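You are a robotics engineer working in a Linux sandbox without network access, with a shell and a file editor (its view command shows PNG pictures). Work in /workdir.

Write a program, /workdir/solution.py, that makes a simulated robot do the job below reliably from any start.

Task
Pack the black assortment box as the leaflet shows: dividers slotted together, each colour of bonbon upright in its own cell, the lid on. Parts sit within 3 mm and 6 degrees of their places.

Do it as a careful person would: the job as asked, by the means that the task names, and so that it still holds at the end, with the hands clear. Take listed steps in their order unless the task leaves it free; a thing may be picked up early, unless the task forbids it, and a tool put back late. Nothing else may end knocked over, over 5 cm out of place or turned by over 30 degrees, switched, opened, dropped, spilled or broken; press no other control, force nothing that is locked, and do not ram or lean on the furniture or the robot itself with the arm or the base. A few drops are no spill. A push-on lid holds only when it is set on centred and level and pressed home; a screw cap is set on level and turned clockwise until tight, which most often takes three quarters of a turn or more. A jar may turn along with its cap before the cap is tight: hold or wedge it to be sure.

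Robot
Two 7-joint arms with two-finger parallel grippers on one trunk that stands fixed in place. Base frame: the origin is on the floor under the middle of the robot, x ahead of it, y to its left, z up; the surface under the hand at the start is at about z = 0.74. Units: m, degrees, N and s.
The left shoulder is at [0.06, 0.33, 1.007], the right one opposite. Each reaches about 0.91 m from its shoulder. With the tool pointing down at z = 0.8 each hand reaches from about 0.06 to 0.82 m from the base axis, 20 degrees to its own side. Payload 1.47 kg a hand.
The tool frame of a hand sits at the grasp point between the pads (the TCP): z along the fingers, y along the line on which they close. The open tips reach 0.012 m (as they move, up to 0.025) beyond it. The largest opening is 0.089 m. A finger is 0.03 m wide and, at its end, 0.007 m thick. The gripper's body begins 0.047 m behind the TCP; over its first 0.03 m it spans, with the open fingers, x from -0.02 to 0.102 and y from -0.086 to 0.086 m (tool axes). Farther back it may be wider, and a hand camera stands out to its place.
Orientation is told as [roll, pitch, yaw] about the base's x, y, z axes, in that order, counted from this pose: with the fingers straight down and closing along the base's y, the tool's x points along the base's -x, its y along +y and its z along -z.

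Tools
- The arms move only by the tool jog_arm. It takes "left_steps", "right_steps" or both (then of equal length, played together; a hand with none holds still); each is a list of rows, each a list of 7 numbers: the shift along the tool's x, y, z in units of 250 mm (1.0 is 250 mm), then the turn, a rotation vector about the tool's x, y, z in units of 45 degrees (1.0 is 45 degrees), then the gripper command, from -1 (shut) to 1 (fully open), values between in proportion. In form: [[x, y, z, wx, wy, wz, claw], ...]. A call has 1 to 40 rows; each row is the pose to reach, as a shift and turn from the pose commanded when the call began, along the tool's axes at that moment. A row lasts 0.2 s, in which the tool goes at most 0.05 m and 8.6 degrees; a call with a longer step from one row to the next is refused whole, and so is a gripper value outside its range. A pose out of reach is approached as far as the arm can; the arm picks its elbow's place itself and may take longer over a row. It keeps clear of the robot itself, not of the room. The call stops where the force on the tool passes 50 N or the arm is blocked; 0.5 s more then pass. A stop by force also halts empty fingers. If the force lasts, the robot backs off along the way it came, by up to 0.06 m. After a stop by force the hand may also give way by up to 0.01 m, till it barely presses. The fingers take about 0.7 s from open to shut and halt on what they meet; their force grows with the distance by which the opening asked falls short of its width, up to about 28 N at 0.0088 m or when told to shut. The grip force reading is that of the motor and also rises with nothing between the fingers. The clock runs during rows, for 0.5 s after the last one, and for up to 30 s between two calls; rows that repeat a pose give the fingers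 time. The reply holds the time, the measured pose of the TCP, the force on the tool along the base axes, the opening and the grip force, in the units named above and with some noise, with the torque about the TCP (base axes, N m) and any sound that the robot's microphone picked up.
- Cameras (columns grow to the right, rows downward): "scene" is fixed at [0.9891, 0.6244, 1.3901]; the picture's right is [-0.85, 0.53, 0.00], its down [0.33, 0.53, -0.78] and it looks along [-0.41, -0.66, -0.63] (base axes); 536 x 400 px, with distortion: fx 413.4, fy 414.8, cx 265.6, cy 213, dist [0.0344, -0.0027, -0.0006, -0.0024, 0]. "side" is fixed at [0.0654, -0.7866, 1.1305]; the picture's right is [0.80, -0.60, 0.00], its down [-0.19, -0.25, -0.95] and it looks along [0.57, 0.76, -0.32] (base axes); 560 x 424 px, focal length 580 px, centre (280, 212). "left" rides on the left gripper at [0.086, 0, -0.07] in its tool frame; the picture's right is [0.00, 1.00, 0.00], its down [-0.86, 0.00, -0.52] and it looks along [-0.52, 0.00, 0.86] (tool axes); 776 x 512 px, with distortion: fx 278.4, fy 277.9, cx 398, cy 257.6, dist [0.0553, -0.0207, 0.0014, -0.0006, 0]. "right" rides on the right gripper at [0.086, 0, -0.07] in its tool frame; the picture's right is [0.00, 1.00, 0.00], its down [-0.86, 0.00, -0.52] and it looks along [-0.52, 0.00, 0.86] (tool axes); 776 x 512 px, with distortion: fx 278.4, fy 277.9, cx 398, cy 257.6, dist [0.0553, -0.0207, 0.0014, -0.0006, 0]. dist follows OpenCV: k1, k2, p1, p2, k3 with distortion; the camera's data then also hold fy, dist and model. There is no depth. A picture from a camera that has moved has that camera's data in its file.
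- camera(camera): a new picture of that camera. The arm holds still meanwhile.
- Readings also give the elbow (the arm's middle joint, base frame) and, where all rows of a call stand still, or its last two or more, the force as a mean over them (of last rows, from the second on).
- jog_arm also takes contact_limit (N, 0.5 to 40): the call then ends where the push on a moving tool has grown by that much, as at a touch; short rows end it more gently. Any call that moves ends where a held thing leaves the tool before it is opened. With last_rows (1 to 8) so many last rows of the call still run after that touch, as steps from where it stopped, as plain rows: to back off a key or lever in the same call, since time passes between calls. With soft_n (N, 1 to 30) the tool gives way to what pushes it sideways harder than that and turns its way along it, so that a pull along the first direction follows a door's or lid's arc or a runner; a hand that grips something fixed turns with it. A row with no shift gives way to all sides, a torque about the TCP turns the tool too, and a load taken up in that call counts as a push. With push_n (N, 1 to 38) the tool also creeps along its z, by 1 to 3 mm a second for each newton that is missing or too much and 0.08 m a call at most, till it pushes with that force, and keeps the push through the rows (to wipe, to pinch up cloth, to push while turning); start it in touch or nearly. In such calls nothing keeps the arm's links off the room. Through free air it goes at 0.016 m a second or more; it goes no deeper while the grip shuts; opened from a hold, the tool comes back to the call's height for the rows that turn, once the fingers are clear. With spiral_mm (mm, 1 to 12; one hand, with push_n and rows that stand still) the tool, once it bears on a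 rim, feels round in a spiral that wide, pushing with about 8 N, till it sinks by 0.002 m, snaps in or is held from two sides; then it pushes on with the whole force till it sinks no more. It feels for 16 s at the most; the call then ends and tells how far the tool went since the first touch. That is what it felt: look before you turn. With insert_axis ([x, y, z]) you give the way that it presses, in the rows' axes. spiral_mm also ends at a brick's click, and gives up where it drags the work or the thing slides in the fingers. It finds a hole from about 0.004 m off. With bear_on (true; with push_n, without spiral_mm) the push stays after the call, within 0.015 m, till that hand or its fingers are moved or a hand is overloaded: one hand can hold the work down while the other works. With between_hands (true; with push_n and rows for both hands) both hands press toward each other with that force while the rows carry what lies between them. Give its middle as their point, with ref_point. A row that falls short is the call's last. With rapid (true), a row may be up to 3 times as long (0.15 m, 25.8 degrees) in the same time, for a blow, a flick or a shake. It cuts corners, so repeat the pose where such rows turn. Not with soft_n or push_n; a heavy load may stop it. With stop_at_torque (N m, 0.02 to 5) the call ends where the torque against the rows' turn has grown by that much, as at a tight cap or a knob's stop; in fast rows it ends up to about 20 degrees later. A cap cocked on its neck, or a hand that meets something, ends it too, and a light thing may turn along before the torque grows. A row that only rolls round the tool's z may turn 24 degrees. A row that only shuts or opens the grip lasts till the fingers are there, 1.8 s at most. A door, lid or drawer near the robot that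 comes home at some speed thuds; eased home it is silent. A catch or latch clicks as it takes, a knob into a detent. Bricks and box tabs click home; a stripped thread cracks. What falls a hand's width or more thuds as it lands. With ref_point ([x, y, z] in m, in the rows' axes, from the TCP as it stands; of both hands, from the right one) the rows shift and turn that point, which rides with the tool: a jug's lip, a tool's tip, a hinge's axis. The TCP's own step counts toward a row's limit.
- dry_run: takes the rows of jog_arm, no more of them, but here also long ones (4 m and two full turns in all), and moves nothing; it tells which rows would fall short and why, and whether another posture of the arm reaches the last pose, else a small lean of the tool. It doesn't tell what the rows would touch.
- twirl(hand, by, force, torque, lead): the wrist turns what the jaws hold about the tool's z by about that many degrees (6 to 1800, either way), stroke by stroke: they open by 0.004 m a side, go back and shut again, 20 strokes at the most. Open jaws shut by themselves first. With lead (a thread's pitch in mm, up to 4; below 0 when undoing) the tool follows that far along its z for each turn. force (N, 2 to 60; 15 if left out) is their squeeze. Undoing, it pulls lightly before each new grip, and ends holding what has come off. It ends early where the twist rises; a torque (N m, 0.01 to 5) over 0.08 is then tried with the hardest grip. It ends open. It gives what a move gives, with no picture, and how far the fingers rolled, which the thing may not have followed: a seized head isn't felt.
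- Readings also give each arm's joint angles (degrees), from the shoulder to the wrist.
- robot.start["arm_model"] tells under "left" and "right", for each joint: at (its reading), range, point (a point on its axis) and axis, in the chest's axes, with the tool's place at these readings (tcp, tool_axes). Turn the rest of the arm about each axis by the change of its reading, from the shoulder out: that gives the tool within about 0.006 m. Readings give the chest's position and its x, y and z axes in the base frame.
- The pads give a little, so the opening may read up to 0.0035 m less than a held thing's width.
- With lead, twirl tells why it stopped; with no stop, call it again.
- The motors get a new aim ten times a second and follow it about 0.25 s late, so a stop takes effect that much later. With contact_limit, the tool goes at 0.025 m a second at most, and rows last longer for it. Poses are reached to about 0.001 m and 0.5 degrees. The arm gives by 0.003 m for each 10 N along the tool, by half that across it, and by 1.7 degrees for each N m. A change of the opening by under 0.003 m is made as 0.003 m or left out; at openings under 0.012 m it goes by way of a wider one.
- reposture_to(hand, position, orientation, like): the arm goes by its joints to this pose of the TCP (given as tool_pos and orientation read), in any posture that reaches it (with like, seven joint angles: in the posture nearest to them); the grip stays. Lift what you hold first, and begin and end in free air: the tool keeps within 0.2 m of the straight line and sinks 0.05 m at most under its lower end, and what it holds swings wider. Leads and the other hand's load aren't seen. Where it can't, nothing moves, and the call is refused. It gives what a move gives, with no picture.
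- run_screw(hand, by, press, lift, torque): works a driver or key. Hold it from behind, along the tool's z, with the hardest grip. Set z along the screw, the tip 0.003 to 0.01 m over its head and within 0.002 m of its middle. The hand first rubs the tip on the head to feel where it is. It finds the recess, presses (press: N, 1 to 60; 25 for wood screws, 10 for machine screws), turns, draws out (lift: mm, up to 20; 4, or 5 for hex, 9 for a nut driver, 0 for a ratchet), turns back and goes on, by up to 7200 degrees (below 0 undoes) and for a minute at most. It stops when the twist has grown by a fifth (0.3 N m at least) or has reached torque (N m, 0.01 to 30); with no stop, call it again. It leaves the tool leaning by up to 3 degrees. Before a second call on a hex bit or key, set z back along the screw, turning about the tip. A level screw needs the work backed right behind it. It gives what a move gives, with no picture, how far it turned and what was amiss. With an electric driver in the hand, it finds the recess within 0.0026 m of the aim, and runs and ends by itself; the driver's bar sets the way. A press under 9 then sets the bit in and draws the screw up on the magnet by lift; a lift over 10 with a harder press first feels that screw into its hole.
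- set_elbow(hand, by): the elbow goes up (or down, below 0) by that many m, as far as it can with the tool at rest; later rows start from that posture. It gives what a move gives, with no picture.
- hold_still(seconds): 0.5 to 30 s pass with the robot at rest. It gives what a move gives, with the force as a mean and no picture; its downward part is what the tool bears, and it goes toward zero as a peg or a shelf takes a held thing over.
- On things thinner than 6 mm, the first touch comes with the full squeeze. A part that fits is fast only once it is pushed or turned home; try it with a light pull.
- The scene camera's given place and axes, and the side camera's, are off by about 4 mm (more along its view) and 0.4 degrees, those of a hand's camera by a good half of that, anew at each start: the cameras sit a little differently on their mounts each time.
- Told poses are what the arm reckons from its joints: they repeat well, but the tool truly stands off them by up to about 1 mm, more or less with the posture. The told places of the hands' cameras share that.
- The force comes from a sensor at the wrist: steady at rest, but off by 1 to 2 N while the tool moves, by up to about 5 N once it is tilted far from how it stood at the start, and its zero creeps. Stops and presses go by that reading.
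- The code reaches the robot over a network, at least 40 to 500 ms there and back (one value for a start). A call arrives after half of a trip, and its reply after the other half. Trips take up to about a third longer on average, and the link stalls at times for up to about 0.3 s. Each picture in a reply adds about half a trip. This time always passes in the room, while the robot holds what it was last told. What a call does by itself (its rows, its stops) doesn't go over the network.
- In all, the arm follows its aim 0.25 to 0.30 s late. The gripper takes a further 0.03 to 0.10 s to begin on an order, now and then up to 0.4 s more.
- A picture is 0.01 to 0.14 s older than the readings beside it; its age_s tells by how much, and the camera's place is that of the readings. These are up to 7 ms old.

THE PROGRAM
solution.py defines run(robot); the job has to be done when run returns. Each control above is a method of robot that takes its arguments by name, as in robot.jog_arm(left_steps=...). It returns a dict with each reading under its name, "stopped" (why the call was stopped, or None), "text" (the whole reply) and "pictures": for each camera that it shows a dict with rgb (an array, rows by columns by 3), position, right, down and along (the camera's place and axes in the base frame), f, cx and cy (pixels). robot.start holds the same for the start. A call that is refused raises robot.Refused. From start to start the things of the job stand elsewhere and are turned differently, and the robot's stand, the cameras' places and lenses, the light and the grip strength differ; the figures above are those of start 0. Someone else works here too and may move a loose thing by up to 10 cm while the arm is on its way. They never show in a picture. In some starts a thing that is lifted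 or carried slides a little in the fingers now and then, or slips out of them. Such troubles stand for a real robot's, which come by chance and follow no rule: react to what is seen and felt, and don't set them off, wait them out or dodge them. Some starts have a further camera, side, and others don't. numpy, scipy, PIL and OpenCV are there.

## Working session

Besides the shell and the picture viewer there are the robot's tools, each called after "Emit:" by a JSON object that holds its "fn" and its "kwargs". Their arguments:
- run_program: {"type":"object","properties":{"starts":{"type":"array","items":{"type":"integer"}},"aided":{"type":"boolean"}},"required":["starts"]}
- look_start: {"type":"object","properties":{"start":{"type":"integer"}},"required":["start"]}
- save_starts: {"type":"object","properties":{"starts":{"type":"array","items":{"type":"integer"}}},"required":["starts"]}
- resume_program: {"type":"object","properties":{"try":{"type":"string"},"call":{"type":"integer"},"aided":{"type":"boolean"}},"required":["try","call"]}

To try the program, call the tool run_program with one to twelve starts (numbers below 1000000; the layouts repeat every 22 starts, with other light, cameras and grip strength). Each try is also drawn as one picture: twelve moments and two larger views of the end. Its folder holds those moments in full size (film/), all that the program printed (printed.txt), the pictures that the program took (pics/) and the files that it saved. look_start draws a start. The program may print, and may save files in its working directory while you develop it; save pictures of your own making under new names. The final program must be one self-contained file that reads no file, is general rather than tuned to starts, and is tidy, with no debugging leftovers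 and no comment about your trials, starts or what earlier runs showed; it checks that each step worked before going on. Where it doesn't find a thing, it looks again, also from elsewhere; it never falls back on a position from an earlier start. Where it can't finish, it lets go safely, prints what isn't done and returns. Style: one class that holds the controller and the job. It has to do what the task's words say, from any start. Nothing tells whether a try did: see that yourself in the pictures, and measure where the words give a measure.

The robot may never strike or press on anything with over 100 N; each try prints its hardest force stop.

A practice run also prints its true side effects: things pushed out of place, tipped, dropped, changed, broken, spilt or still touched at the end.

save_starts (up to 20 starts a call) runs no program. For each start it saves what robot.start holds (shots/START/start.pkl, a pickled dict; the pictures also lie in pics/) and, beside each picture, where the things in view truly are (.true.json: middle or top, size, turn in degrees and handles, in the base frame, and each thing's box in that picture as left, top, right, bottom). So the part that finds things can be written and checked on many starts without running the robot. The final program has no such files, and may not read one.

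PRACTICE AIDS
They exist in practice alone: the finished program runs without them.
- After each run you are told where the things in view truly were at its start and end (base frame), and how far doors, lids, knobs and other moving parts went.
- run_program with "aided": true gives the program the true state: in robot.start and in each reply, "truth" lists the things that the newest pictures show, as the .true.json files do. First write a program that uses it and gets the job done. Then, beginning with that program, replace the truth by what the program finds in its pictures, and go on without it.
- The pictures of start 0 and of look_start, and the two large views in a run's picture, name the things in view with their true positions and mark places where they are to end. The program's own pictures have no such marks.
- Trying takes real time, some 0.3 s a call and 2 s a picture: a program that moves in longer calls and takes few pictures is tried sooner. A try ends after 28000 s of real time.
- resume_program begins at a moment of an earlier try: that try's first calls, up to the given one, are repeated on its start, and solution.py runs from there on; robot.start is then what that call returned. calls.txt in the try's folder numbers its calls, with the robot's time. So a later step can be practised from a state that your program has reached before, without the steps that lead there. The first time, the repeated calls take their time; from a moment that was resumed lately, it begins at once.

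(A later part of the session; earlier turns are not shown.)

```bash
cd /workdir && grep '!!' runs/014_*/log.txt | cut -c1-230 | head -70; awk '/== PUT coconut/{f=1} f' runs/014_start3/log.txt | cut -c1-220 | head -50
```

```text
runs/014_start11/log.txt:   !! start_afresh long divider left
runs/014_start11/log.txt:   !! search long divider
runs/014_start11/log.txt:   !! nudge
runs/014_start24/log.txt:   !! start_afresh long divider left
runs/014_start24/log.txt:   !! search long divider
runs/014_start24/log.txt:   !! start_afresh long divider left
runs/014_start24/log.txt:   !! search long divider
runs/014_start24/log.txt:   !! nudge
runs/014_start24/log.txt:   !! nudge
runs/014_start24/log.txt:163 t294 drop_in/carry/travel r [650.2 1.5 841.1] e[16.5 -57.6 25.3]40.7 F[0.2 0.4 -0.1] g27.2/5.7 q[175 -88 75] !! right hand out of reach, approached as far as the arm can: row 19 (row 19: joint 1 at its
runs/014_start24/log.txt:165 !! REPOSTURE right [23.6, -32.9, -38.8, 138.0, -21.4, 69.9, -2.9] None
runs/014_start24/log.txt:   !! CELL none espresso
runs/014_start24/log.txt:   !! nudge
runs/014_start3/log.txt:   !! nudge
runs/014_start3/log.txt:   !! take failed lime
runs/014_start3/log.txt:   !! search lime
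runs/014_start3/log.txt:   !! nudge
runs/014_start3/log.txt:   !! take failed coconut
runs/014_start3/log.txt:   !! take failed coconut
runs/014_start3/log.txt:   !! search coconut
runs/014_start3/log.txt:   !! take failed coconut
runs/014_start3/log.txt:   !! take failed coconut
runs/014_start3/log.txt:   !! search coconut
runs/014_start3/log.txt:   !! take failed coconut
runs/014_start3/log.txt:   !! search coconut
runs/014_start3/log.txt:   !! take failed coconut
runs/014_start3/log.txt:164 !! REPOSTURE right [23.7, -32.7, -39.1, 137.8, -21.1, 70.0, -3.1] None
runs/014_start3/log.txt:   !! take failed coconut
runs/014_start3/log.txt:   !! search coconut
runs/014_start3/log.txt:   !! take failed coconut
runs/014_start3/log.txt:   !! search coconut
runs/014_start3/log.txt:   !! take failed coconut
runs/014_start3/log.txt:   !! take failed coconut
runs/014_start3/log.txt:   !! search coconut
runs/014_start3/log.txt:   !! take failed coconut
runs/014_start3/log.txt:   !! search coconut
runs/014_start3/log.txt:   !! take failed coconut
runs/014_start37/log.txt:2 !! REPOSTURE left [41.7, -5.9, -31.5, 120.3, -3.5, 64.8, 12.0] None
runs/014_start37/log.txt:12 !! REPOSTURE right [23.5, -32.7, -38.8, 137.9, -21.1, 70.0, -3.0] None
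runs/014_start37/log.txt:76 t133 drop_in/carry/travel r [683.7 -146.3 842.1] e[6.8 -99.3 26.9]109.0 F[-0.5 -0.7 -0.6] g27.2/5.1 q[21 -14 -19] !! right hand out of reach, approached as far as the arm can: row 20 (row 20: the arm is
runs/014_start37/log.txt:   !! nudge
runs/014_start37/log.txt:   !! start_afresh coconut right
runs/014_start37/log.txt:   !! set_down
runs/014_start37/log.txt:   !! search coconut
runs/014_start37/log.txt:   !! CELL none espresso
runs/014_start37/log.txt:   !! CELL none coconut
== PUT coconut at call 112
   PLAN coconut [562 -218 755] lean 0 right yaw -180 tilt 8 cost 0.54 crowd 0.56 room 0.216 twist -14 spare 0.246
113 t236 park/rest l [380.0 460.2 980.4] e[0.0 0.2 0.4]0.3 F[0.0 -0.3 0.0] g26.0/0.0 q[-2 -18 -14]
114 t240 take/travel r [552.3 -218.0 827.0] e[0.4 -0.2 0.6]0.1 F[0.4 -0.1 0.1] g43.9/0.1 q[57 -43 -1]
115 LOOK take r
   FIT confirm coconut [561.2 -217.8 757.0] y-0.0 l0.0 d[-0.7 0.1 1.9][-0.0 -0.0 -0.0] 0.53/24 TRUE [561 -218 757] y-105 t27
   !! take failed coconut
   PLAN coconut [681 -8 759] lean 0 left yaw 90 tilt 8 cost 5.92 crowd 5.92 room 0.112 twist -64 spare 0.035
116 t245 park/rest r [380.5 -460.4 980.5] e[0.5 -0.4 0.5]0.1 F[0.4 -0.3 0.1] g43.9/0.1 q[36 -48 4]
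117 t250 take/travel l [679.8 1.1 829.9] e[-0.7 -0.6 -0.1]0.1 F[-0.3 -0.4 0.2] g43.9/0.0 q[23 5 -66]
118 LOOK take l
   FIT confirm coconut [681.7 -11.9 756.8] y-0.0 l0.0 d[1.2 -3.5 -1.9][-0.0 -0.0 -0.0] 0.12/5 TRUE [561 -218 757] y-105 t27
   !! take failed coconut
   !! search coconut
119 t253 locate/search/look_down/travel l [612.8 13.0 879.6] e[-0.2 0.1 -0.5]0.4 F[-0.2 -0.2 -0.1] g43.9/0.1 q[26 2 -40]
120 LOOK locate/search/look_down l
121 t256 locate/search/look_down/travel l [659.7 58.6 880.4] e[0.4 -0.5 0.3]0.2 F[-0.2 -0.4 0.0] g43.9/0.0 q[30 -8 -12]
122 LOOK locate/search/look_down l
   FIT refit_box box [654.1 57.7 739.2] y-90.4 l0.0 d[0.7 -0.5 -0.8][0.0 -0.0 -0.1] 0.89/135 TRUE [653 59 751] y-90 t0
123 t261 locate/park/rest l [379.9 459.8 980.6] e[-0.1 -0.2 0.6]0.2 F[0.0 0.0 -0.2] g43.9/0.0 q[11 -29 -9]
124 t264 locate/survey l [499.9 260.0 980.4] e[-0.1 0.0 0.4]0.2 F[-0.1 0.0 -0.1] g43.9/0.1 q[24 -14 10]
124 t264 locate/survey r [499.6 -260.2 980.4] e[-0.4 -0.2 0.4]0.2 F[0.3 -0.4 -0.2] g43.9/0.0 q[56 -45 14]
125 LOOK locate/survey l
126 LOOK locate/survey r
127 t267 locate/survey l [539.6 240.4 980.1] e[-0.4 0.4 0.1]0.2 F[-0.3 -0.3 -0.3] g43.9/0.0 q[22 -10 23]
127 t267 locate/survey r [539.8 -240.9 979.8] e[-0.2 -0.9 -0.2]0.1 F[0.5 -0.7 0.3] g43.9/0.0 q[52 -39 32]
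128 LOOK locate/survey l
129 LOOK locate/survey r
130 t271 locate/survey l [649.8 329.4 1009.8] e[-0.2 -0.6 -0.2]0.2 F[-0.2 -0.1 -0.4] g43.9/0.0 q[18 -18 -2]
130 t271 locate/survey r [649.9 -329.1 1009.9] e[-0.1 0.9 -0.1]0.1 F[0.4 -0.4 0.0] g43.9/0.0 q[51 -53 -7]
131 LOOK locate/survey l
132 LOOK locate/survey r
   PLAN coconut [562 -218 754] lean 0 right yaw -180 tilt 8 cost 0.39 crowd 0.41 room 0.216 twist -14 spare 0.247
133 t277 park/rest l [379.5 459.9 980.2] e[-0.5 -0.1 0.2]0.1 F[-0.1 -0.1 -0.1] g43.9/0.0 q[8 -26 -10]
134 t281 take/travel r [552.4 -217.7 825.4] e[0.9 0.1 -0.2]0.2 F[0.4 -0.4 0.0] g43.9/0.1 q[57 -44 -1]
135 LOOK take r
   FIT confirm coconut [561.1 -218.0 756.8] y-0.0 l0.0 d[-0.4 -0.1 2.5][0.0 -0.0 -0.0] 0.53/24 TRUE [561 -218 757] y-105 t27
   !! take failed coconut
   PLAN coconut [628 -12 755] lean 0 left yaw 165 tilt 16 cost 3.94 crowd 3.83 room 0.156 twist 19 spare 0.130
136 t285 park/rest r [380.7 -460.4 980.2] e[0.7 -0.4 0.2]0.2 F[0.3 -0.2 -0.1] g43.7/0.0 q[37 -48 5]
137 t290 take/travel l [608.8 -6.6 824.1] e[0.1 0.1 -0.3]0.2 F[-0.5 0.2 0.1] g43.9/0.1 q[36 -4 22]
138 LOOK take l
   FIT confirm coconut [626.9 -12.3 755.6] y0.0 l0.0 d[-0.9 -0.5 0.4][0.0 0.0 0.0] 0.08/3 TRUE [561 -218 757] y-105 t27
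   !! take failed coconut
   !! search coconut
139 t293 locate/search/look_down/travel l [527.4 -46.4 880.3] e[-0.5 0.4 0.2]0.1 F[-0.3 0.0 -0.2] g43.9/0.0 q[50 -10 48]
140 LOOK locate/search/look_down l
141 t296 locate/search/look_down/travel l [597.9 23.1 880.0] e[0.0 -0.1 -0.1]0.1 F[-0.2 -0.1 -0.3] g43.9/0.1 q[41 -10 36]
142 LOOK locate/search/look_down l
   FIT refit_box box [654.3 58.3 739.2] y-90.2 l0.0 d[0.2 0.7 -0.8][0.0 0.0 0.1] 0.99/171 TRUE [653 59 751] y-90 t0
```

```bash
cd /workdir && for r in 11 24; do echo "#### $r"; awk '/== PUT long/{f=1} /== PUT short/{f=0} f' runs/014_start$r/log.txt | cut -c1-250 | head -62; done
```

```text
#### 11
== PUT long divider at call 9
   PLAN long divider [642 325 743] lean 0 left yaw 106 tilt 0 cost 1.44 crowd 1.87 room 0.195 twist -74 spare 0.142
10 t19 park/rest r [380.1 -459.7 979.2] e[0.1 0.3 -0.8]0.2 F[0.3 0.3 -0.5] g88.8/0.1 q[-6 -14 -16]
11 t24 take/travel l [642.4 325.2 829.4] e[0.2 0.1 0.7]0.1 F[0.3 0.4 -0.3] g20.0/0.1 q[16 -18 -82]
12 LOOK take l
   FIT confirm long divider [643.4 325.5 744.0] y105.8 l0.0 d[1.2 0.4 0.5][0.0 -0.0 0.2] 0.97/70 TRUE [643 325 755] y-75 t0
13 t28 take l [643.8 326.6 779.0] e[0.4 1.1 -0.2]0.3 F[0.2 0.2 -0.2] g20.0/0.0 q[14 -16 -83]
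14 LOOK take l
   FIT study long divider [643.5 325.6 743.6] y105.7 l0.0 d[0.1 0.1 -0.4][0.0 0.0 -0.0] 0.96/138 TRUE [643 325 755] y-75 t0
15 t30 take/close_on/set_gap l [643.8 326.5 779.3] e[0.3 0.7 0.1]0.3 F[0.1 0.2 -0.3] g2.4/24.2 q[14 -16 -82]
16 t34 slide_home/carry/travel l [603.0 111.0 815.0] e[0.2 -0.2 -0.9]0.4 F[0.2 0.2 -0.1] g2.4/25.2 q[30 -10 -72]
17 LOOK slide_home/carry l
   HELD long divider true-thought(tool) [0.2 0.7 -0.5] tilt 0 vs 0
   FIT carry long divider [-0.6 -0.1 36.7] y179.9 l179.9 d[-1.4 -0.1 0.9][0.0 0.0 0.1] 0.98/45 
   FIT refit_box box [603.4 111.0 739.1] y-89.7 l0.0 d[0.5 0.6 -0.9][0.0 0.0 0.2] 0.92/119 TRUE [603 110 751] y-90 t0
18 t36 slide_home l [603.5 110.9 802.5] e[0.2 0.5 -0.5]0.3 F[0.0 0.3 0.1] g2.4/24.0 q[30 -10 -72]
19 t41 slide_home l [604.0 110.4 781.0] e[0.7 -0.0 4.0]0.2 F[0.4 0.2 0.0] g2.4/24.8 q[31 -10 -73] stopped in row 18 (left hand): the force on the tool changed by as much as was asked; the commanded pose now lies on the row's line, as far along as the
20 t43 slide_home l [604.4 110.6 781.1] e[0.4 0.2 14.1]0.1 F[-0.1 0.4 0.4] g2.4/25.3 q[31 -10 -73] stopped in row 4 (left hand): the force on the tool changed by as much as was asked; the commanded pose now lies on the row's line, as far along as the
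21 t44 slide_home/let_go/set_gap l [603.5 110.8 781.3] e[-0.9 0.2 0.2]0.1 F[0.1 0.2 -0.3] g14.0/0.0 q[31 -10 -73]
22 t46 slide_home/let_go l [602.9 110.6 826.1] e[-1.4 0.0 0.0]0.1 F[0.3 0.1 -0.3] g14.0/0.1 q[31 -10 -72]
23 LOOK slide_home l
   FIT refit_box box [604.2 110.5 739.0] y-89.7 l0.0 d[0.8 -0.5 -1.0][-0.0 0.0 0.0] 0.90/123 TRUE [604 109 751] y-90 t0
   FIT is_seated long divider [604.7 111.0 748.3] y90.3 l5.2 d[0.5 0.5 3.1][-0.0 5.2 0.0] 1.00/72 TRUE [604 109 757] y-90 t0
   !! start_afresh long divider left
   !! search long divider
24 t48 start_afresh/search/look_down/travel l [568.0 140.0 880.4] e[-0.2 -0.4 0.3]0.3 F[0.1 0.0 0.0] g14.0/0.1 q[21 -6 -88]
25 LOOK start_afresh/search/look_down l
26 t52 start_afresh/search/look_down/travel l [605.3 201.6 879.5] e[-0.4 -0.1 -0.6]0.4 F[0.3 0.3 -0.5] g14.0/0.1 q[20 -11 -66]
27 LOOK start_afresh/search/look_down l
   FIT refit_box box [603.9 111.0 739.2] y-89.6 l0.0 d[-0.2 0.5 -0.8][-0.0 -0.0 0.1] 1.00/172 TRUE [604 109 751] y-90 t0
   FIT fallen long divider [601.5 110.4 744.9] y90.3 l7.7 d[0.0 0.0 0.0][0.0 -0.0 0.0] 0.72/103 TRUE [604 109 757] y-90 t0
   PLAN long divider [602 110 745] lean 8 left yaw 90 tilt -0 cost 1.33 crowd 1.70 room 0.172 twist -69 spare 0.104
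28 t57 take/travel l [612.8 110.5 829.0] e[-0.1 0.2 -0.4]0.1 F[-0.1 0.4 -0.1] g20.0/0.1 q[27 -9 -74]
29 LOOK take l
   FIT confirm long divider [601.6 112.5 744.2] y90.4 l7.5 d[0.1 2.0 -0.7][-0.5 2.1 -0.1] 0.93/67 TRUE [604 109 757] y-90 t0
30 t61 take l [605.8 113.1 779.0] e[-0.2 -0.6 -0.2]0.2 F[0.3 0.5 0.1] g20.0/0.0 q[26 -7 -76]
31 LOOK take l
   FIT study long divider [602.1 112.0 746.7] y90.7 l7.7 d[0.5 -0.4 2.4][-0.1 0.8 0.1] 0.92/132 TRUE [604 109 757] y-90 t0
32 t63 take/close_on/settle l [606.4 114.2 781.1] e[-0.0 0.5 -0.5]0.2 F[0.1 0.3 -0.5] g20.0/0.0 q[25 -7 -76]
33 t65 take/close_on/set_gap l [606.5 114.0 781.4] e[0.1 0.1 -0.0]0.1 F[0.2 0.3 -0.5] g2.4/25.0 q[25 -7 -76]
34 t66 slide_home/carry/travel l [603.6 111.3 815.5] e[-0.3 0.0 0.2]0.3 F[0.2 0.3 -0.1] g2.4/24.3 q[30 -9 -72]
35 LOOK slide_home/carry l
   HELD long divider true-thought(tool) [3.7 0.5 0.6] tilt 2 vs 0
   FIT carry long divider [2.9 -0.1 34.1] y179.8 l179.9 d[2.6 -0.1 -1.0][-0.0 -0.0 0.2] 0.93/43 
   FIT refit_box box [603.1 110.1 739.0] y-89.7 l0.0 d[-0.9 -0.9 -1.0][-0.0 0.0 -0.1] 0.90/116 TRUE [603 109 751] y-90 t0
36 t69 slide_home l [603.1 112.8 800.4] e[0.2 -0.2 0.1]0.3 F[0.0 0.3 0.0] g2.4/24.0 q[29 -9 -73]
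37 t73 slide_home l [603.7 113.1 783.8] e[0.8 0.1 9.5]0.3 F[-0.1 0.3 0.6] g2.4/24.6 q[29 -8 -73] stopped in row 14 (left hand): the force on the tool changed by as much as was asked; the commanded pose now lies on the row's line, as far along as the 
38 t75 slide_home l [603.8 113.2 783.3] e[0.1 0.1 13.5]0.0 F[0.1 0.1 0.3] g2.4/23.9 q[29 -8 -73] stopped in row 4 (left hand): the force on the tool changed by as much as was asked; the commanded pose now lies on the row's line, as far along as the t
39 t76 slide_home/let_go/set_gap l [603.5 113.0 783.4] e[-0.3 -0.2 0.1]0.5 F[0.2 0.2 0.2] g14.0/0.0 q[29 -8 -72]
40 t78 slide_home/let_go l [602.6 113.4 828.1] e[-1.2 -0.0 -0.2]0.5 F[-0.1 0.1 -0.1] g14.0/0.1 q[29 -9 -72]
41 LOOK slide_home l
   FIT refit_box box [603.4 110.4 739.1] y-89.8 l0.0 d[0.3 0.3 -0.9][-0.0 0.0 -0.0] 0.93/127 TRUE [603 109 751] y-90 t0
   FIT is_seated long divider [603.6 110.4 745.0] y90.2 l0.5 d[0.2 -0.0 -0.3][-0.0 -0.5 -0.0] 0.83/60 TRUE [603 109 757] y-90 t0
#### 24
== PUT long divider at call 9
   PLAN long divider [638 268 743] lean 0 left yaw 105 tilt 0 cost 2.82 crowd 3.14 room 0.226 twist -69 spare 0.143
10 t16 park/rest r [380.3 -460.3 980.2] e[0.3 -0.3 0.2]0.2 F[0.2 0.2 0.0] g88.7/0.1 q[29 -43 0]
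11 t22 take/travel l [639.0 268.5 828.5] e[0.8 0.2 -0.1]0.1 F[-0.3 0.1 0.2] g19.7/0.1 q[-13 23 -60]
12 LOOK take l
   FIT confirm long divider [637.3 267.8 743.8] y104.7 l0.0 d[-0.9 -0.5 0.5][-0.0 -0.0 -0.0] 1.00/72 TRUE [637 268 755] y-75 t0
13 t25 take l [637.5 268.2 779.3] e[0.2 0.4 0.2]0.1 F[-0.1 0.0 0.5] g19.7/0.1 q[-12 21 -58]
14 LOOK take l
   FIT study long divider [637.2 267.6 743.9] y104.7 l0.0 d[-0.1 -0.2 0.1][-0.0 -0.0 -0.0] 0.97/140 TRUE [637 268 755] y-75 t0
15 t26 take/close_on/set_gap l [637.5 268.0 779.3] e[0.1 0.1 0.2]0.1 F[0.0 0.0 0.7] g2.4/17.7 q[-12 21 -58]
16 t30 slide_home/carry/travel l [654.8 60.5 815.8] e[0.8 -0.3 0.2]0.3 F[-0.2 -0.2 0.4] g2.4/17.4 q[8 25 -55]
17 LOOK slide_home/carry l
   HELD long divider true-thought(tool) [-1.0 0.6 0.5] tilt 0 vs 0
   FIT carry long divider [-1.6 0.2 36.1] y179.9 l180.0 d[-1.8 0.2 0.7][0.0 0.0 0.1] 1.00/35 
   FIT refit_box box [653.3 59.8 740.2] y-90.0 l0.0 d[-0.7 -0.7 0.2][-0.0 -0.0 0.0] 0.91/118 TRUE [653 60 751] y-90 t0
18 t32 slide_home l [653.4 58.9 803.3] e[-0.1 0.6 -0.2]0.3 F[-0.1 0.2 0.5] g2.4/17.6 q[8 24 -54]
19 t36 slide_home l [654.1 58.1 781.6] e[0.6 -0.2 4.1]0.1 F[0.2 0.0 1.0] g2.4/17.2 q[8 24 -54] stopped in row 18 (left hand): the force on the tool changed by as much as was asked; the commanded pose now lies on the row's line, as far along as the to
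20 t38 slide_home l [654.6 58.1 781.3] e[0.5 0.0 13.7]0.0 F[-0.2 0.2 0.9] g2.4/17.4 q[8 24 -54] stopped in row 4 (left hand): the force on the tool changed by as much as was asked; the commanded pose now lies on the row's line, as far along as the to
21 t39 slide_home/let_go/set_gap l [653.9 58.5 781.4] e[-0.7 0.4 0.1]0.0 F[-0.2 0.2 0.4] g13.9/0.2 q[8 24 -54]
22 t40 slide_home/let_go l [653.7 58.2 827.3] e[-1.0 0.2 1.0]0.0 F[-0.1 0.2 0.4] g13.9/0.1 q[8 25 -55]
23 LOOK slide_home l
   FIT refit_box box [654.2 59.2 739.9] y-90.1 l0.0 d[0.9 -0.6 -0.1][0.0 0.0 -0.1] 0.94/125 TRUE [654 59 751] y-90 t0
   FIT is_seated long divider [654.7 59.6 749.2] y89.8 l5.6 d[0.4 0.4 3.2][0.0 5.6 -0.0] 1.00/72 TRUE [654 58 757] y-90 t0
   !! start_afresh long divider left
   !! search long divider
24 t43 start_afresh/search/look_down/travel l [585.2 80.0 879.5] e[-0.8 0.7 -0.6]0.1 F[0.3 -0.3 0.2] g13.9/0.1 q[-4 30 -36]
25 LOOK start_afresh/search/look_down l
26 t46 start_afresh/search/look_down/travel l [655.7 149.3 880.3] e[-0.3 0.0 0.2]0.1 F[-0.2 -0.6 0.3] g13.9/0.0 q[-9 27 -44]
27 LOOK start_afresh/search/look_down l
   FIT refit_box box [654.4 59.0 740.1] y-90.1 l0.0 d[0.2 -0.2 0.1][0.0 -0.0 0.0] 0.99/171 TRUE [654 59 751] y-90 t0
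   FIT fallen long divider [655.7 58.9 746.7] y89.9 l2.2 d[0.0 0.0 0.0][0.0 0.0 -0.0] 0.62/90 TRUE [654 58 757] y-90 t0
   PLAN long divider [656 59 747] lean 2 left yaw 90 tilt -1 cost 1.15 crowd 1.37 room 0.178 twist -65 spare 0.078
28 t50 take/travel l [652.4 58.0 831.2] e[-0.3 0.3 -0.7]0.3 F[0.0 -0.3 0.2] g20.1/0.1 q[8 24 -54]
29 LOOK take l
   FIT confirm long divider [655.5 61.3 743.6] y89.6 l2.6 d[-0.2 2.4 -3.0][-0.3 1.9 -0.2] 1.00/72 TRUE [654 58 757] y-90 t0
30 t53 take l [653.9 62.2 778.6] e[-0.2 0.2 -0.2]0.3 F[0.0 0.1 0.5] g20.1/0.1 q[8 23 -54]
31 LOOK take l
   FIT study long divider [655.4 61.0 745.5] y89.7 l2.8 d[-0.1 -0.3 1.9][-0.1 0.2 0.1] 0.91/131 TRUE [654 58 757] y-90 t0
32 t54 take/close_on/settle l [653.7 62.3 781.0] e[-0.2 0.5 0.3]0.4 F[0.0 -0.2 0.2] g20.1/0.0 q[7 23 -54]
33 t56 take/close_on/set_gap l [653.6 61.5 781.0] e[-0.3 -0.3 0.3]0.3 F[-1.0 -0.4 0.3] g2.4/17.8 q[7 23 -54]
34 t57 slide_home/carry/travel l [654.1 58.7 814.9] e[-0.3 -0.1 -0.8]0.2 F[0.0 0.1 0.3] g2.4/17.8 q[8 24 -55]
35 LOOK slide_home/carry l
   HELD long divider true-thought(tool) [2.8 0.2 -0.4] tilt 1 vs 0
   FIT carry long divider [1.7 0.1 34.5] y179.8 l179.8 d[2.1 0.1 -1.0][0.0 -0.0 0.2] 1.00/35 
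   FIT refit_box box [654.4 59.0 740.0] y-90.0 l0.0 d[-0.0 -0.0 -0.0][-0.0 -0.0 0.1] 0.91/118 TRUE [654 59 751] y-90 t0
36 t60 slide_home l [654.4 60.2 801.9] e[-0.1 -0.7 0.2]0.2 F[-0.1 0.1 0.3] g2.4/17.2 q[8 24 -55]
37 t64 slide_home l [654.6 60.8 782.1] e[0.1 -0.1 6.4]0.2 F[0.2 0.2 0.9] g2.4/17.6 q[8 23 -55] stopped in row 17 (left hand): the force on the tool changed by as much as was asked; the commanded pose now lies on the row's line, as far along as the to
38 t65 slide_home l [654.6 60.8 782.0] e[0.0 0.0 13.9]0.1 F[-0.3 0.3 1.3] g2.4/18.1 q[8 23 -55] stopped in row 4 (left hand): the force on the tool changed by as much as was asked; the commanded pose now lies on the row's line, as far along as the to
39 t66 slide_home/let_go/set_gap l [654.6 60.8 781.9] e[0.0 0.0 -0.1]0.1 F[-0.2 0.2 0.4] g13.9/0.1 q[8 23 -55]
40 t68 slide_home/let_go l [654.3 61.3 826.6] e[-0.3 0.1 -0.4]0.0 F[0.1 -0.1 0.2] g13.9/0.0 q[8 24 -56]
41 LOOK slide_home l
   FIT refit_box box [654.3 59.2 740.1] y-90.0 l0.0 d[-0.1 0.2 0.1][0.0 0.0 0.0] 0.94/126 TRUE [654 59 751] y-90 t0
   FIT is_seated long divider [654.4 59.6 748.8] y89.8 l5.0 d[0.1 0.5 2.5][-0.0 5.0 -0.3] 1.00/72 TRUE [654 58 757] y-90 t0
   !! start_afresh long divider left
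   !! search long divider
42 t71 start_afresh/search/look_down/travel l [586.6 82.4 879.6] e[-0.1 0.1 -0.5]0.4 F[0.1 -0.3 0.5] g13.9/0.0 q[-3 28 -36]
43 LOOK start_afresh/search/look_down l
44 t73 start_afresh/search/look_down/travel l [656.6 151.7 880.6] e[-0.1 -0.6 0.5]0.3 F[0.0 -0.1 0.3] g13.9/0.1 q[-8 26 -45]
45 LOOK start_afresh/search/look_down l
   FIT refit_box box [654.6 59.0 740.3] y-90.0 l0.0 d[0.3 -0.2 0.3][0.0 -0.0 0.0] 0.99/171 TRUE [654 59 751] y-90 t0
   FIT fallen long divider [651.5 58.6 746.4] y89.8 l8.4 d[0.0 0.0 0.0][-0.0 -0.0 -0.0] 0.73/105 TRUE [654 58 757] y-90 t0
   PLAN long divider [651 59 746] lean 8 left yaw 90 tilt 6 cost 1.32 crowd 1.31 room 0.168 twist -68 spare 0.046
```

```bash
cd /workdir && for r in 3 11 24 37; do echo "#### $r"; grep -E 'CELL|nudge$|== PUT|take failed|HELD (ch|li|le|co|ap|es)|stance' runs/014_start$r/log.txt | grep -v 'failed coconut' | cut -c1-170; done
```

```text
#### 3
== PUT long divider at call 9
== PUT short divider at call 23
== PUT short divider at call 36
== PUT cherry at call 53
   FIT stance cherry [671.4 -55.9 752.7] y0.0 l0.0 d[-0.1 -0.5 3.6][-0.0 0.0 0.0] 0.71/58 TRUE [672 -54 753] y-100 t0
   HELD cherry true-thought(tool) [-2.3 -0.9 0.7] tilt 0 vs 0
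   FIT CELL cherry [673.5 98.0 758.1] y-90.2 l0.0 d[-1.8 -1.5 0.2][-0.0 -0.0 0.0] 0.94/34 TRUE [673 99 759] y-42 t0
   !! nudge
   FIT CELL cherry [673.9 98.6 758.3] y-90.1 l0.0 d[-1.1 -0.7 0.1][-0.0 0.0 0.0] 0.92/33 TRUE [674 100 759] y-42 t0
== PUT lime at call 72
   !! take failed lime
   FIT stance lime [474.4 -74.8 752.4] y-0.0 l0.0 d[0.3 -0.2 0.9][-0.0 -0.0 -0.0] 0.89/90 TRUE [474 -74 753] y31 t0
   HELD lime true-thought(tool) [-0.9 -0.0 0.6] tilt 0 vs 0
   FIT CELL lime [675.3 58.1 757.9] y-90.1 l0.0 d[-0.2 -0.6 0.3][-0.0 0.0 -0.0] 1.00/36 TRUE [675 58 759] y120 t0
== PUT lemon at call 91
   FIT stance lemon [783.6 -101.4 751.5] y-0.0 l0.0 d[0.2 -0.0 -0.3][-0.0 -0.0 -0.0] 0.89/63 TRUE [783 -102 753] y72 t0
   HELD lemon true-thought(tool) [-0.4 -0.0 -0.2] tilt 0 vs 0
   FIT CELL lemon [673.1 19.0 758.3] y-90.0 l0.0 d[-1.4 1.7 0.3][-0.0 0.0 -0.0] 1.00/36 TRUE [673 18 759] y107 t0
   !! nudge
   FIT CELL lemon [673.5 17.0 757.6] y-90.3 l0.0 d[-0.7 1.0 0.2][-0.0 0.0 -0.0] 1.00/36 TRUE [674 18 759] y107 t0
== PUT coconut at call 112
#### 11
== PUT long divider at call 9
== PUT short divider at call 41
== PUT short divider at call 55
== PUT cherry at call 68
   FIT stance cherry [386.7 -110.1 751.7] y0.0 l0.0 d[0.2 -0.2 0.3][0.0 0.0 0.0] 0.82/84 TRUE [386 -110 753] y177 t0
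   HELD cherry true-thought(tool) [0.3 0.1 -0.3] tilt 0 vs 0
   FIT CELL cherry [623.5 151.3 757.8] y-89.7 l0.0 d[-1.6 -1.3 0.2][-0.0 -0.0 -0.0] 0.94/34 TRUE [623 150 759] y-145 t0
   !! nudge
   FIT CELL cherry [623.9 152.1 757.4] y-89.7 l0.0 d[-1.2 -0.6 0.1][0.0 -0.0 -0.0] 0.92/33 TRUE [624 151 759] y-146 t0
== PUT lime at call 89
   FIT stance lime [369.6 95.2 751.1] y0.0 l0.0 d[-0.1 0.3 -0.8][0.0 0.0 0.0] 0.84/84 TRUE [369 94 753] y64 t0
   HELD lime true-thought(tool) [-1.0 0.4 -0.7] tilt 0 vs 0
   FIT CELL lime [625.5 109.8 757.7] y-89.8 l0.0 d[0.5 0.4 0.3][0.0 0.0 -0.0] 1.00/36 TRUE [625 109 759] y-145 t0
== PUT lemon at call 102
   FIT stance lemon [694.0 -149.2 752.8] y-0.0 l0.0 d[0.1 -0.4 0.9][-0.0 -0.0 -0.0] 0.91/93 TRUE [694 -148 753] y-76 t0
   HELD lemon true-thought(tool) [0.1 -0.2 0.5] tilt 0 vs 0
   FIT CELL lemon [624.5 67.1 757.8] y-89.9 l0.0 d[-0.6 -0.1 0.2][0.0 0.0 -0.0] 1.00/36 TRUE [624 67 759] y16 t0
== PUT coconut at call 116
   FIT stance coconut [373.4 -63.9 753.8] y0.0 l0.0 d[0.4 0.3 -1.2][0.0 -0.0 0.0] 0.78/80 TRUE [373 -64 753] y12 t0
   HELD coconut true-thought(tool) [-0.2 0.0 1.5] tilt 0 vs 0
   FIT CELL coconut [583.9 153.4 757.4] y-89.7 l0.0 d[0.4 0.6 0.2][0.0 -0.0 -0.0] 1.00/36 TRUE [583 152 759] y46 t0
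== PUT apricot at call 133
   FIT stance apricot [478.0 116.3 751.5] y0.0 l0.0 d[-0.2 -0.4 0.7][0.0 -0.0 0.0] 0.88/88 TRUE [478 116 753] y102 t0
   HELD apricot true-thought(tool) [0.7 0.8 0.2] tilt 0 vs 0
   FIT CELL apricot [584.8 110.2 757.6] y-89.7 l0.0 d[1.0 -0.4 0.2][0.0 -0.0 -0.0] 1.00/36 TRUE [584 109 759] y137 t0
== PUT espresso at call 145
   FIT stance espresso [694.1 -250.4 753.5] y0.0 l0.0 d[0.2 -0.2 0.4][0.0 -0.0 0.0] 0.89/66 TRUE [693 -250 753] y-50 t0
   HELD espresso true-thought(tool) [-1.0 -0.4 1.6] tilt 0 vs 0
   FIT CELL espresso [582.3 66.7 757.7] y-90.0 l0.0 d[-0.9 -0.2 0.0][-0.0 -0.0 0.0] 0.61/22 TRUE [582 67 759] y-25 t0
   FIT CELL cherry [623.7 151.5 757.2] y-89.7 l0.0 d[-1.2 -0.4 0.1][-0.0 -0.0 0.0] 0.72/28 TRUE [624 151 759] y-146 t0
   FIT CELL lime [625.8 110.2 757.3] y-89.7 l0.0 d[0.8 0.3 0.2][0.0 0.0 -0.0] 1.00/29 TRUE [625 109 759] y-145 t0
   FIT CELL lemon [624.8 67.9 757.2] y-89.7 l0.0 d[-0.5 0.0 0.1][-0.0 0.0 -0.0] 0.74/29 TRUE [624 67 759] y16 t0
   FIT CELL coconut [583.3 152.6 757.2] y-89.7 l0.0 d[0.4 0.9 0.1][0.0 -0.0 -0.0] 0.74/31 TRUE [583 152 759] y46 t0
   FIT CELL apricot [583.8 109.6 757.4] y-89.7 l0.0 d[0.7 -0.0 0.2][-0.0 0.0 -0.0] 1.00/31 TRUE [584 109 759] y137 t0
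   FIT CELL espresso [582.4 68.2 757.1] y-89.7 l0.0 d[-0.9 0.6 -0.0][-0.0 -0.0 -0.0] 0.68/21 TRUE [582 67 759] y-25 t0
== PUT lid at call 163
   HELD lid true-thought(tool) [0.6 0.8 0.2] tilt 0 vs 0
#### 24
== PUT long divider at call 9
== PUT short divider at call 58
== PUT short divider at call 72
== PUT cherry at call 89
   FIT stance cherry [677.5 -390.7 752.2] y-0.0 l0.0 d[-0.1 -0.3 1.1][-0.0 -0.0 -0.0] 0.84/68 TRUE [677 -390 753] y-46 t0
   HELD cherry true-thought(tool) [-1.0 -0.1 0.1] tilt 0 vs 0
   FIT CELL cherry [676.0 96.5 757.4] y-90.0 l0.0 d[1.4 -4.6 0.2][0.0 -0.0 -0.0] 1.00/36 TRUE [676 97 759] y13 t0
   !! nudge
   FIT CELL cherry [675.5 100.4 758.9] y-89.9 l0.0 d[0.1 -1.1 0.2][0.0 -0.0 -0.0] 0.97/35 TRUE [675 100 759] y14 t0
== PUT lime at call 109
   FIT stance lime [740.1 -332.7 752.4] y0.0 l0.0 d[0.6 -0.1 1.4][-0.0 -0.0 0.0] 0.87/78 TRUE [739 -332 753] y-60 t0
   HELD lime true-thought(tool) [-1.4 -0.3 -0.1] tilt 0 vs 0
   FIT CELL lime [674.8 58.4 757.9] y-90.0 l0.0 d[-0.1 -0.4 0.3][0.0 0.0 0.0] 1.00/36 TRUE [674 59 759] y-29 t0
== PUT lemon at call 124
   FIT stance lemon [471.7 -175.0 752.5] y0.0 l0.0 d[0.2 1.3 -3.4][-0.0 -0.0 0.0] 0.82/82 TRUE [471 -175 753] y144 t0
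   HELD lemon true-thought(tool) [-1.8 -0.2 1.5] tilt 0 vs 0
   FIT CELL lemon [677.7 15.5 758.9] y-89.8 l0.0 d[2.1 -1.6 0.3][0.0 -0.0 -0.0] 1.00/36 TRUE [677 15 759] y-65 t0
   !! nudge
   FIT CELL lemon [676.7 16.6 758.6] y-89.8 l0.0 d[1.2 -1.0 0.2][0.0 -0.0 -0.0] 1.00/36 TRUE [676 16 759] y-65 t0
== PUT coconut at call 144
   FIT stance coconut [769.5 77.1 755.1] y0.0 l0.0 d[0.2 -0.0 0.2][-0.0 -0.0 0.0] 0.93/74 TRUE [768 77 753] y175 t0
   HELD coconut true-thought(tool) [-2.3 0.4 2.6] tilt 0 vs 0
   FIT CELL coconut [633.9 102.2 759.2] y-89.8 l0.0 d[0.4 1.1 0.3][0.0 -0.0 -0.0] 1.00/36 TRUE [633 102 759] y143 t0
== PUT apricot at call 156
   FIT stance apricot [690.6 -146.5 760.4] y-0.0 l0.0 d[0.1 0.2 0.3][-0.0 -0.0 -0.0] 0.87/87 TRUE [690 -147 761] y-61 t0
   HELD apricot true-thought(tool) [-1.0 -0.3 0.1] tilt 0 vs 0
   FIT CELL apricot [631.2 58.4 757.8] y-90.0 l0.0 d[-1.7 -0.1 0.3][-0.0 0.0 -0.0] 1.00/36 TRUE [631 59 759] y145 t0
== PUT espresso at call 174
   FIT stance espresso [416.2 19.3 753.7] y-0.0 l0.0 d[-0.1 0.0 -0.4][0.0 -0.0 -0.0] 0.89/66 TRUE [415 19 753] y-165 t0
   HELD espresso true-thought(tool) [-0.0 0.1 2.5] tilt 0 vs 0
   !! CELL none espresso
   FIT CELL espresso [632.9 17.7 758.3] y-89.8 l0.0 d[-0.4 0.4 0.1][0.0 0.0 0.0] 0.77/27 TRUE [633 17 759] y75 t0
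   FIT CELL cherry [675.2 100.2 758.4] y-89.9 l0.0 d[0.1 -0.9 0.1][-0.0 -0.0 0.0] 0.73/27 TRUE [675 100 759] y14 t0
   FIT CELL lime [675.3 58.9 758.5] y-89.9 l0.0 d[0.2 -0.2 0.2][0.0 0.0 0.0] 0.97/28 TRUE [674 59 759] y-29 t0
   FIT CELL lemon [676.4 16.4 758.4] y-89.9 l0.0 d[1.1 -0.8 0.1][-0.0 0.0 0.0] 0.78/32 TRUE [676 16 759] y-65 t0
   FIT CELL coconut [633.4 102.2 758.5] y-89.9 l0.0 d[0.4 1.2 0.2][0.0 -0.0 0.0] 0.95/37 TRUE [633 102 759] y143 t0
   FIT CELL apricot [631.0 58.9 758.4] y-89.9 l0.0 d[-2.1 -0.1 0.1][-0.0 0.0 -0.0] 1.00/27 TRUE [631 59 759] y145 t0
   FIT CELL espresso [633.9 17.7 758.2] y-89.9 l0.0 d[0.6 0.6 -0.1][-0.0 -0.0 -0.0] 0.74/23 TRUE [633 17 759] y75 t0
   !! nudge
   FIT CELL cherry [675.2 100.2 758.4] y-89.8 l0.0 d[0.1 -0.9 0.0][-0.0 -0.0 0.0] 0.78/29 TRUE [675 100 759] y14 t0
   FIT CELL lime [675.4 58.9 758.6] y-89.8 l0.0 d[0.2 -0.2 0.2][0.0 0.0 0.0] 0.97/28 TRUE [674 59 759] y-29 t0
   FIT CELL lemon [676.4 16.3 758.5] y-89.8 l0.0 d[1.1 -0.8 0.1][-0.0 0.0 0.0] 0.78/32 TRUE [676 16 759] y-65 t0
   FIT CELL coconut [633.5 102.1 758.5] y-89.8 l0.0 d[0.4 1.1 0.1][0.0 -0.0 0.0] 0.95/37 TRUE [633 102 759] y143 t0
   FIT CELL apricot [632.3 58.4 758.6] y-89.8 l0.0 d[-0.9 -0.6 0.2][-0.0 -0.0 -0.0] 1.00/29 TRUE [632 58 759] y145 t0
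   FIT CELL espresso [634.0 17.6 758.3] y-89.8 l0.0 d[0.7 0.6 -0.1][-0.0 -0.0 -0.0] 0.77/24 TRUE [633 17 759] y75 t0
== PUT lid at call 199
   HELD lid true-thought(tool) [-1.2 0.6 0.9] tilt 0 vs 0
#### 37
== PUT long divider at call 10
== PUT short divider at call 25
== PUT short divider at call 38
== PUT cherry at call 55
   FIT stance cherry [639.8 -184.4 760.4] y-0.0 l0.0 d[0.2 -0.2 0.6][-0.0 -0.0 -0.0] 0.87/89 TRUE [639 -184 761] y98 t0
   HELD cherry true-thought(tool) [-1.0 -0.6 0.7] tilt 0 vs 0
   FIT CELL cherry [674.9 1.4 757.8] y-90.0 l0.0 d[-0.3 0.2 0.2][0.0 -0.0 -0.0] 0.94/34 TRUE [675 1 759] y67 t0
== PUT lime at call 69
   FIT stance lime [737.2 -241.5 751.9] y-0.0 l0.0 d[-0.5 0.9 1.2][0.0 0.0 -0.0] 0.83/88 TRUE [738 -242 753] y-64 t0
   HELD lime true-thought(tool) [-1.2 -0.2 0.4] tilt 0 vs 0
   FIT CELL lime [678.5 -38.7 757.7] y-89.9 l0.0 d[3.4 2.2 0.2][0.0 0.0 0.0] 1.00/36 TRUE [678 -39 759] y83 t0
   !! nudge
   FIT CELL lime [676.2 -40.7 757.8] y-89.9 l0.0 d[1.0 0.4 0.2][0.0 -0.0 -0.0] 1.00/36 TRUE [676 -41 759] y82 t0
== PUT lemon at call 90
   FIT stance lemon [545.7 -326.1 752.1] y-0.0 l0.0 d[0.8 -0.1 1.6][0.0 -0.0 -0.0] 0.86/86 TRUE [545 -326 753] y-24 t0
   HELD lemon true-thought(tool) [-0.4 0.5 0.6] tilt 0 vs 0
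   FIT CELL lemon [674.1 -83.0 757.9] y-89.9 l0.0 d[-1.0 0.0 0.2][-0.0 -0.0 0.0] 1.00/36 TRUE [674 -83 759] y63 t0
== PUT coconut at call 103
   FIT stance coconut [742.5 -147.2 752.1] y-0.0 l0.0 d[1.6 -0.9 -2.4][-0.0 -0.0 -0.0] 0.76/84 TRUE [743 -147 753] y119 t0
   HELD coconut true-thought(tool) [-1.0 -0.4 0.2] tilt 0 vs 0
   FIT stance coconut [439.8 11.1 751.6] y-0.0 l0.0 d[-1.7 -0.6 -4.3][0.0 0.0 -0.0] 0.73/74 TRUE [440 11 753] y-91 t0
   HELD coconut true-thought(tool) [-0.4 -0.1 0.2] tilt 0 vs 0
   FIT CELL coconut [632.7 0.9 758.4] y-89.9 l0.0 d[-0.4 -0.3 0.3][0.0 -0.0 -0.0] 1.00/36 TRUE [632 1 759] y-116 t0
== PUT apricot at call 133
   FIT stance apricot [537.6 87.5 752.2] y0.0 l0.0 d[-0.2 -0.6 1.3][0.0 -0.0 0.0] 0.88/88 TRUE [537 88 753] y-147 t0
   HELD apricot true-thought(tool) [-0.7 0.1 0.0] tilt 0 vs 0
   FIT CELL apricot [633.3 -41.4 758.4] y-89.9 l0.0 d[0.0 -0.3 0.2][-0.0 -0.0 -0.0] 1.00/36 TRUE [633 -41 759] y-83 t0
== PUT espresso at call 146
   FIT stance espresso [534.4 -37.6 752.1] y-0.0 l0.0 d[0.0 -0.2 -0.2][0.0 0.0 -0.0] 0.81/60 TRUE [534 -38 753] y66 t0
   HELD espresso true-thought(tool) [-0.3 -0.2 0.3] tilt 0 vs 0
   !! CELL none espresso
   FIT CELL espresso [632.1 -82.7 757.4] y-90.0 l0.0 d[-0.6 0.4 0.1][0.0 0.0 0.0] 0.81/25 TRUE [633 -83 759] y156 t0
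   FIT CELL cherry [675.1 1.4 758.0] y-89.9 l0.0 d[-0.0 0.2 -0.0][-0.0 -0.0 -0.0] 0.73/30 TRUE [675 1 759] y67 t0
   FIT CELL lime [676.7 -40.5 758.1] y-89.9 l0.0 d[1.5 0.3 0.1][0.0 -0.0 -0.0] 0.89/24 TRUE [676 -41 759] y82 t0
   FIT CELL lemon [674.4 -82.7 758.1] y-89.9 l0.0 d[-0.9 0.2 0.1][-0.0 0.0 0.0] 0.78/32 TRUE [674 -83 759] y63 t0
   !! CELL none coconut
   FIT CELL apricot [633.0 -41.2 758.2] y-89.9 l0.0 d[-0.2 -0.2 0.2][-0.0 -0.0 0.0] 1.00/31 TRUE [633 -41 759] y-83 t0
   FIT CELL espresso [634.2 -82.6 757.9] y-89.9 l0.0 d[0.9 0.4 -0.0][-0.0 -0.0 -0.0] 0.77/24 TRUE [633 -83 759] y156 t0
   FIT CELL cherry [675.0 1.3 758.2] y-89.9 l0.0 d[-0.3 0.3 0.0][0.0 0.0 0.0] 0.78/32 TRUE [675 1 759] y67 t0
   FIT CELL lime [676.4 -40.8 758.3] y-89.9 l0.0 d[1.1 0.2 0.1][-0.0 -0.0 -0.0] 0.76/28 TRUE [676 -41 759] y82 t0
   FIT CELL lemon [674.4 -82.8 758.2] y-89.9 l0.0 d[-1.0 0.2 0.1][0.0 -0.0 0.0] 0.74/32 TRUE [674 -83 759] y63 t0
   FIT CELL coconut [632.9 1.5 758.2] y-89.9 l0.0 d[-0.4 0.5 0.0][-0.0 0.0 -0.0] 0.70/26 TRUE [632 1 759] y-116 t0
   FIT CELL apricot [633.4 -41.3 758.4] y-89.9 l0.0 d[0.1 -0.2 0.2][0.0 -0.0 -0.0] 1.00/36 TRUE [633 -41 759] y-83 t0
   FIT CELL espresso [633.9 -82.5 758.1] y-89.9 l0.0 d[0.5 0.6 -0.1][0.0 -0.0 -0.0] 0.70/21 TRUE [633 -83 759] y156 t0
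== PUT lid at call 167
   HELD lid true-thought(tool) [-0.3 -0.3 -0.0] tilt 0 vs 0
```

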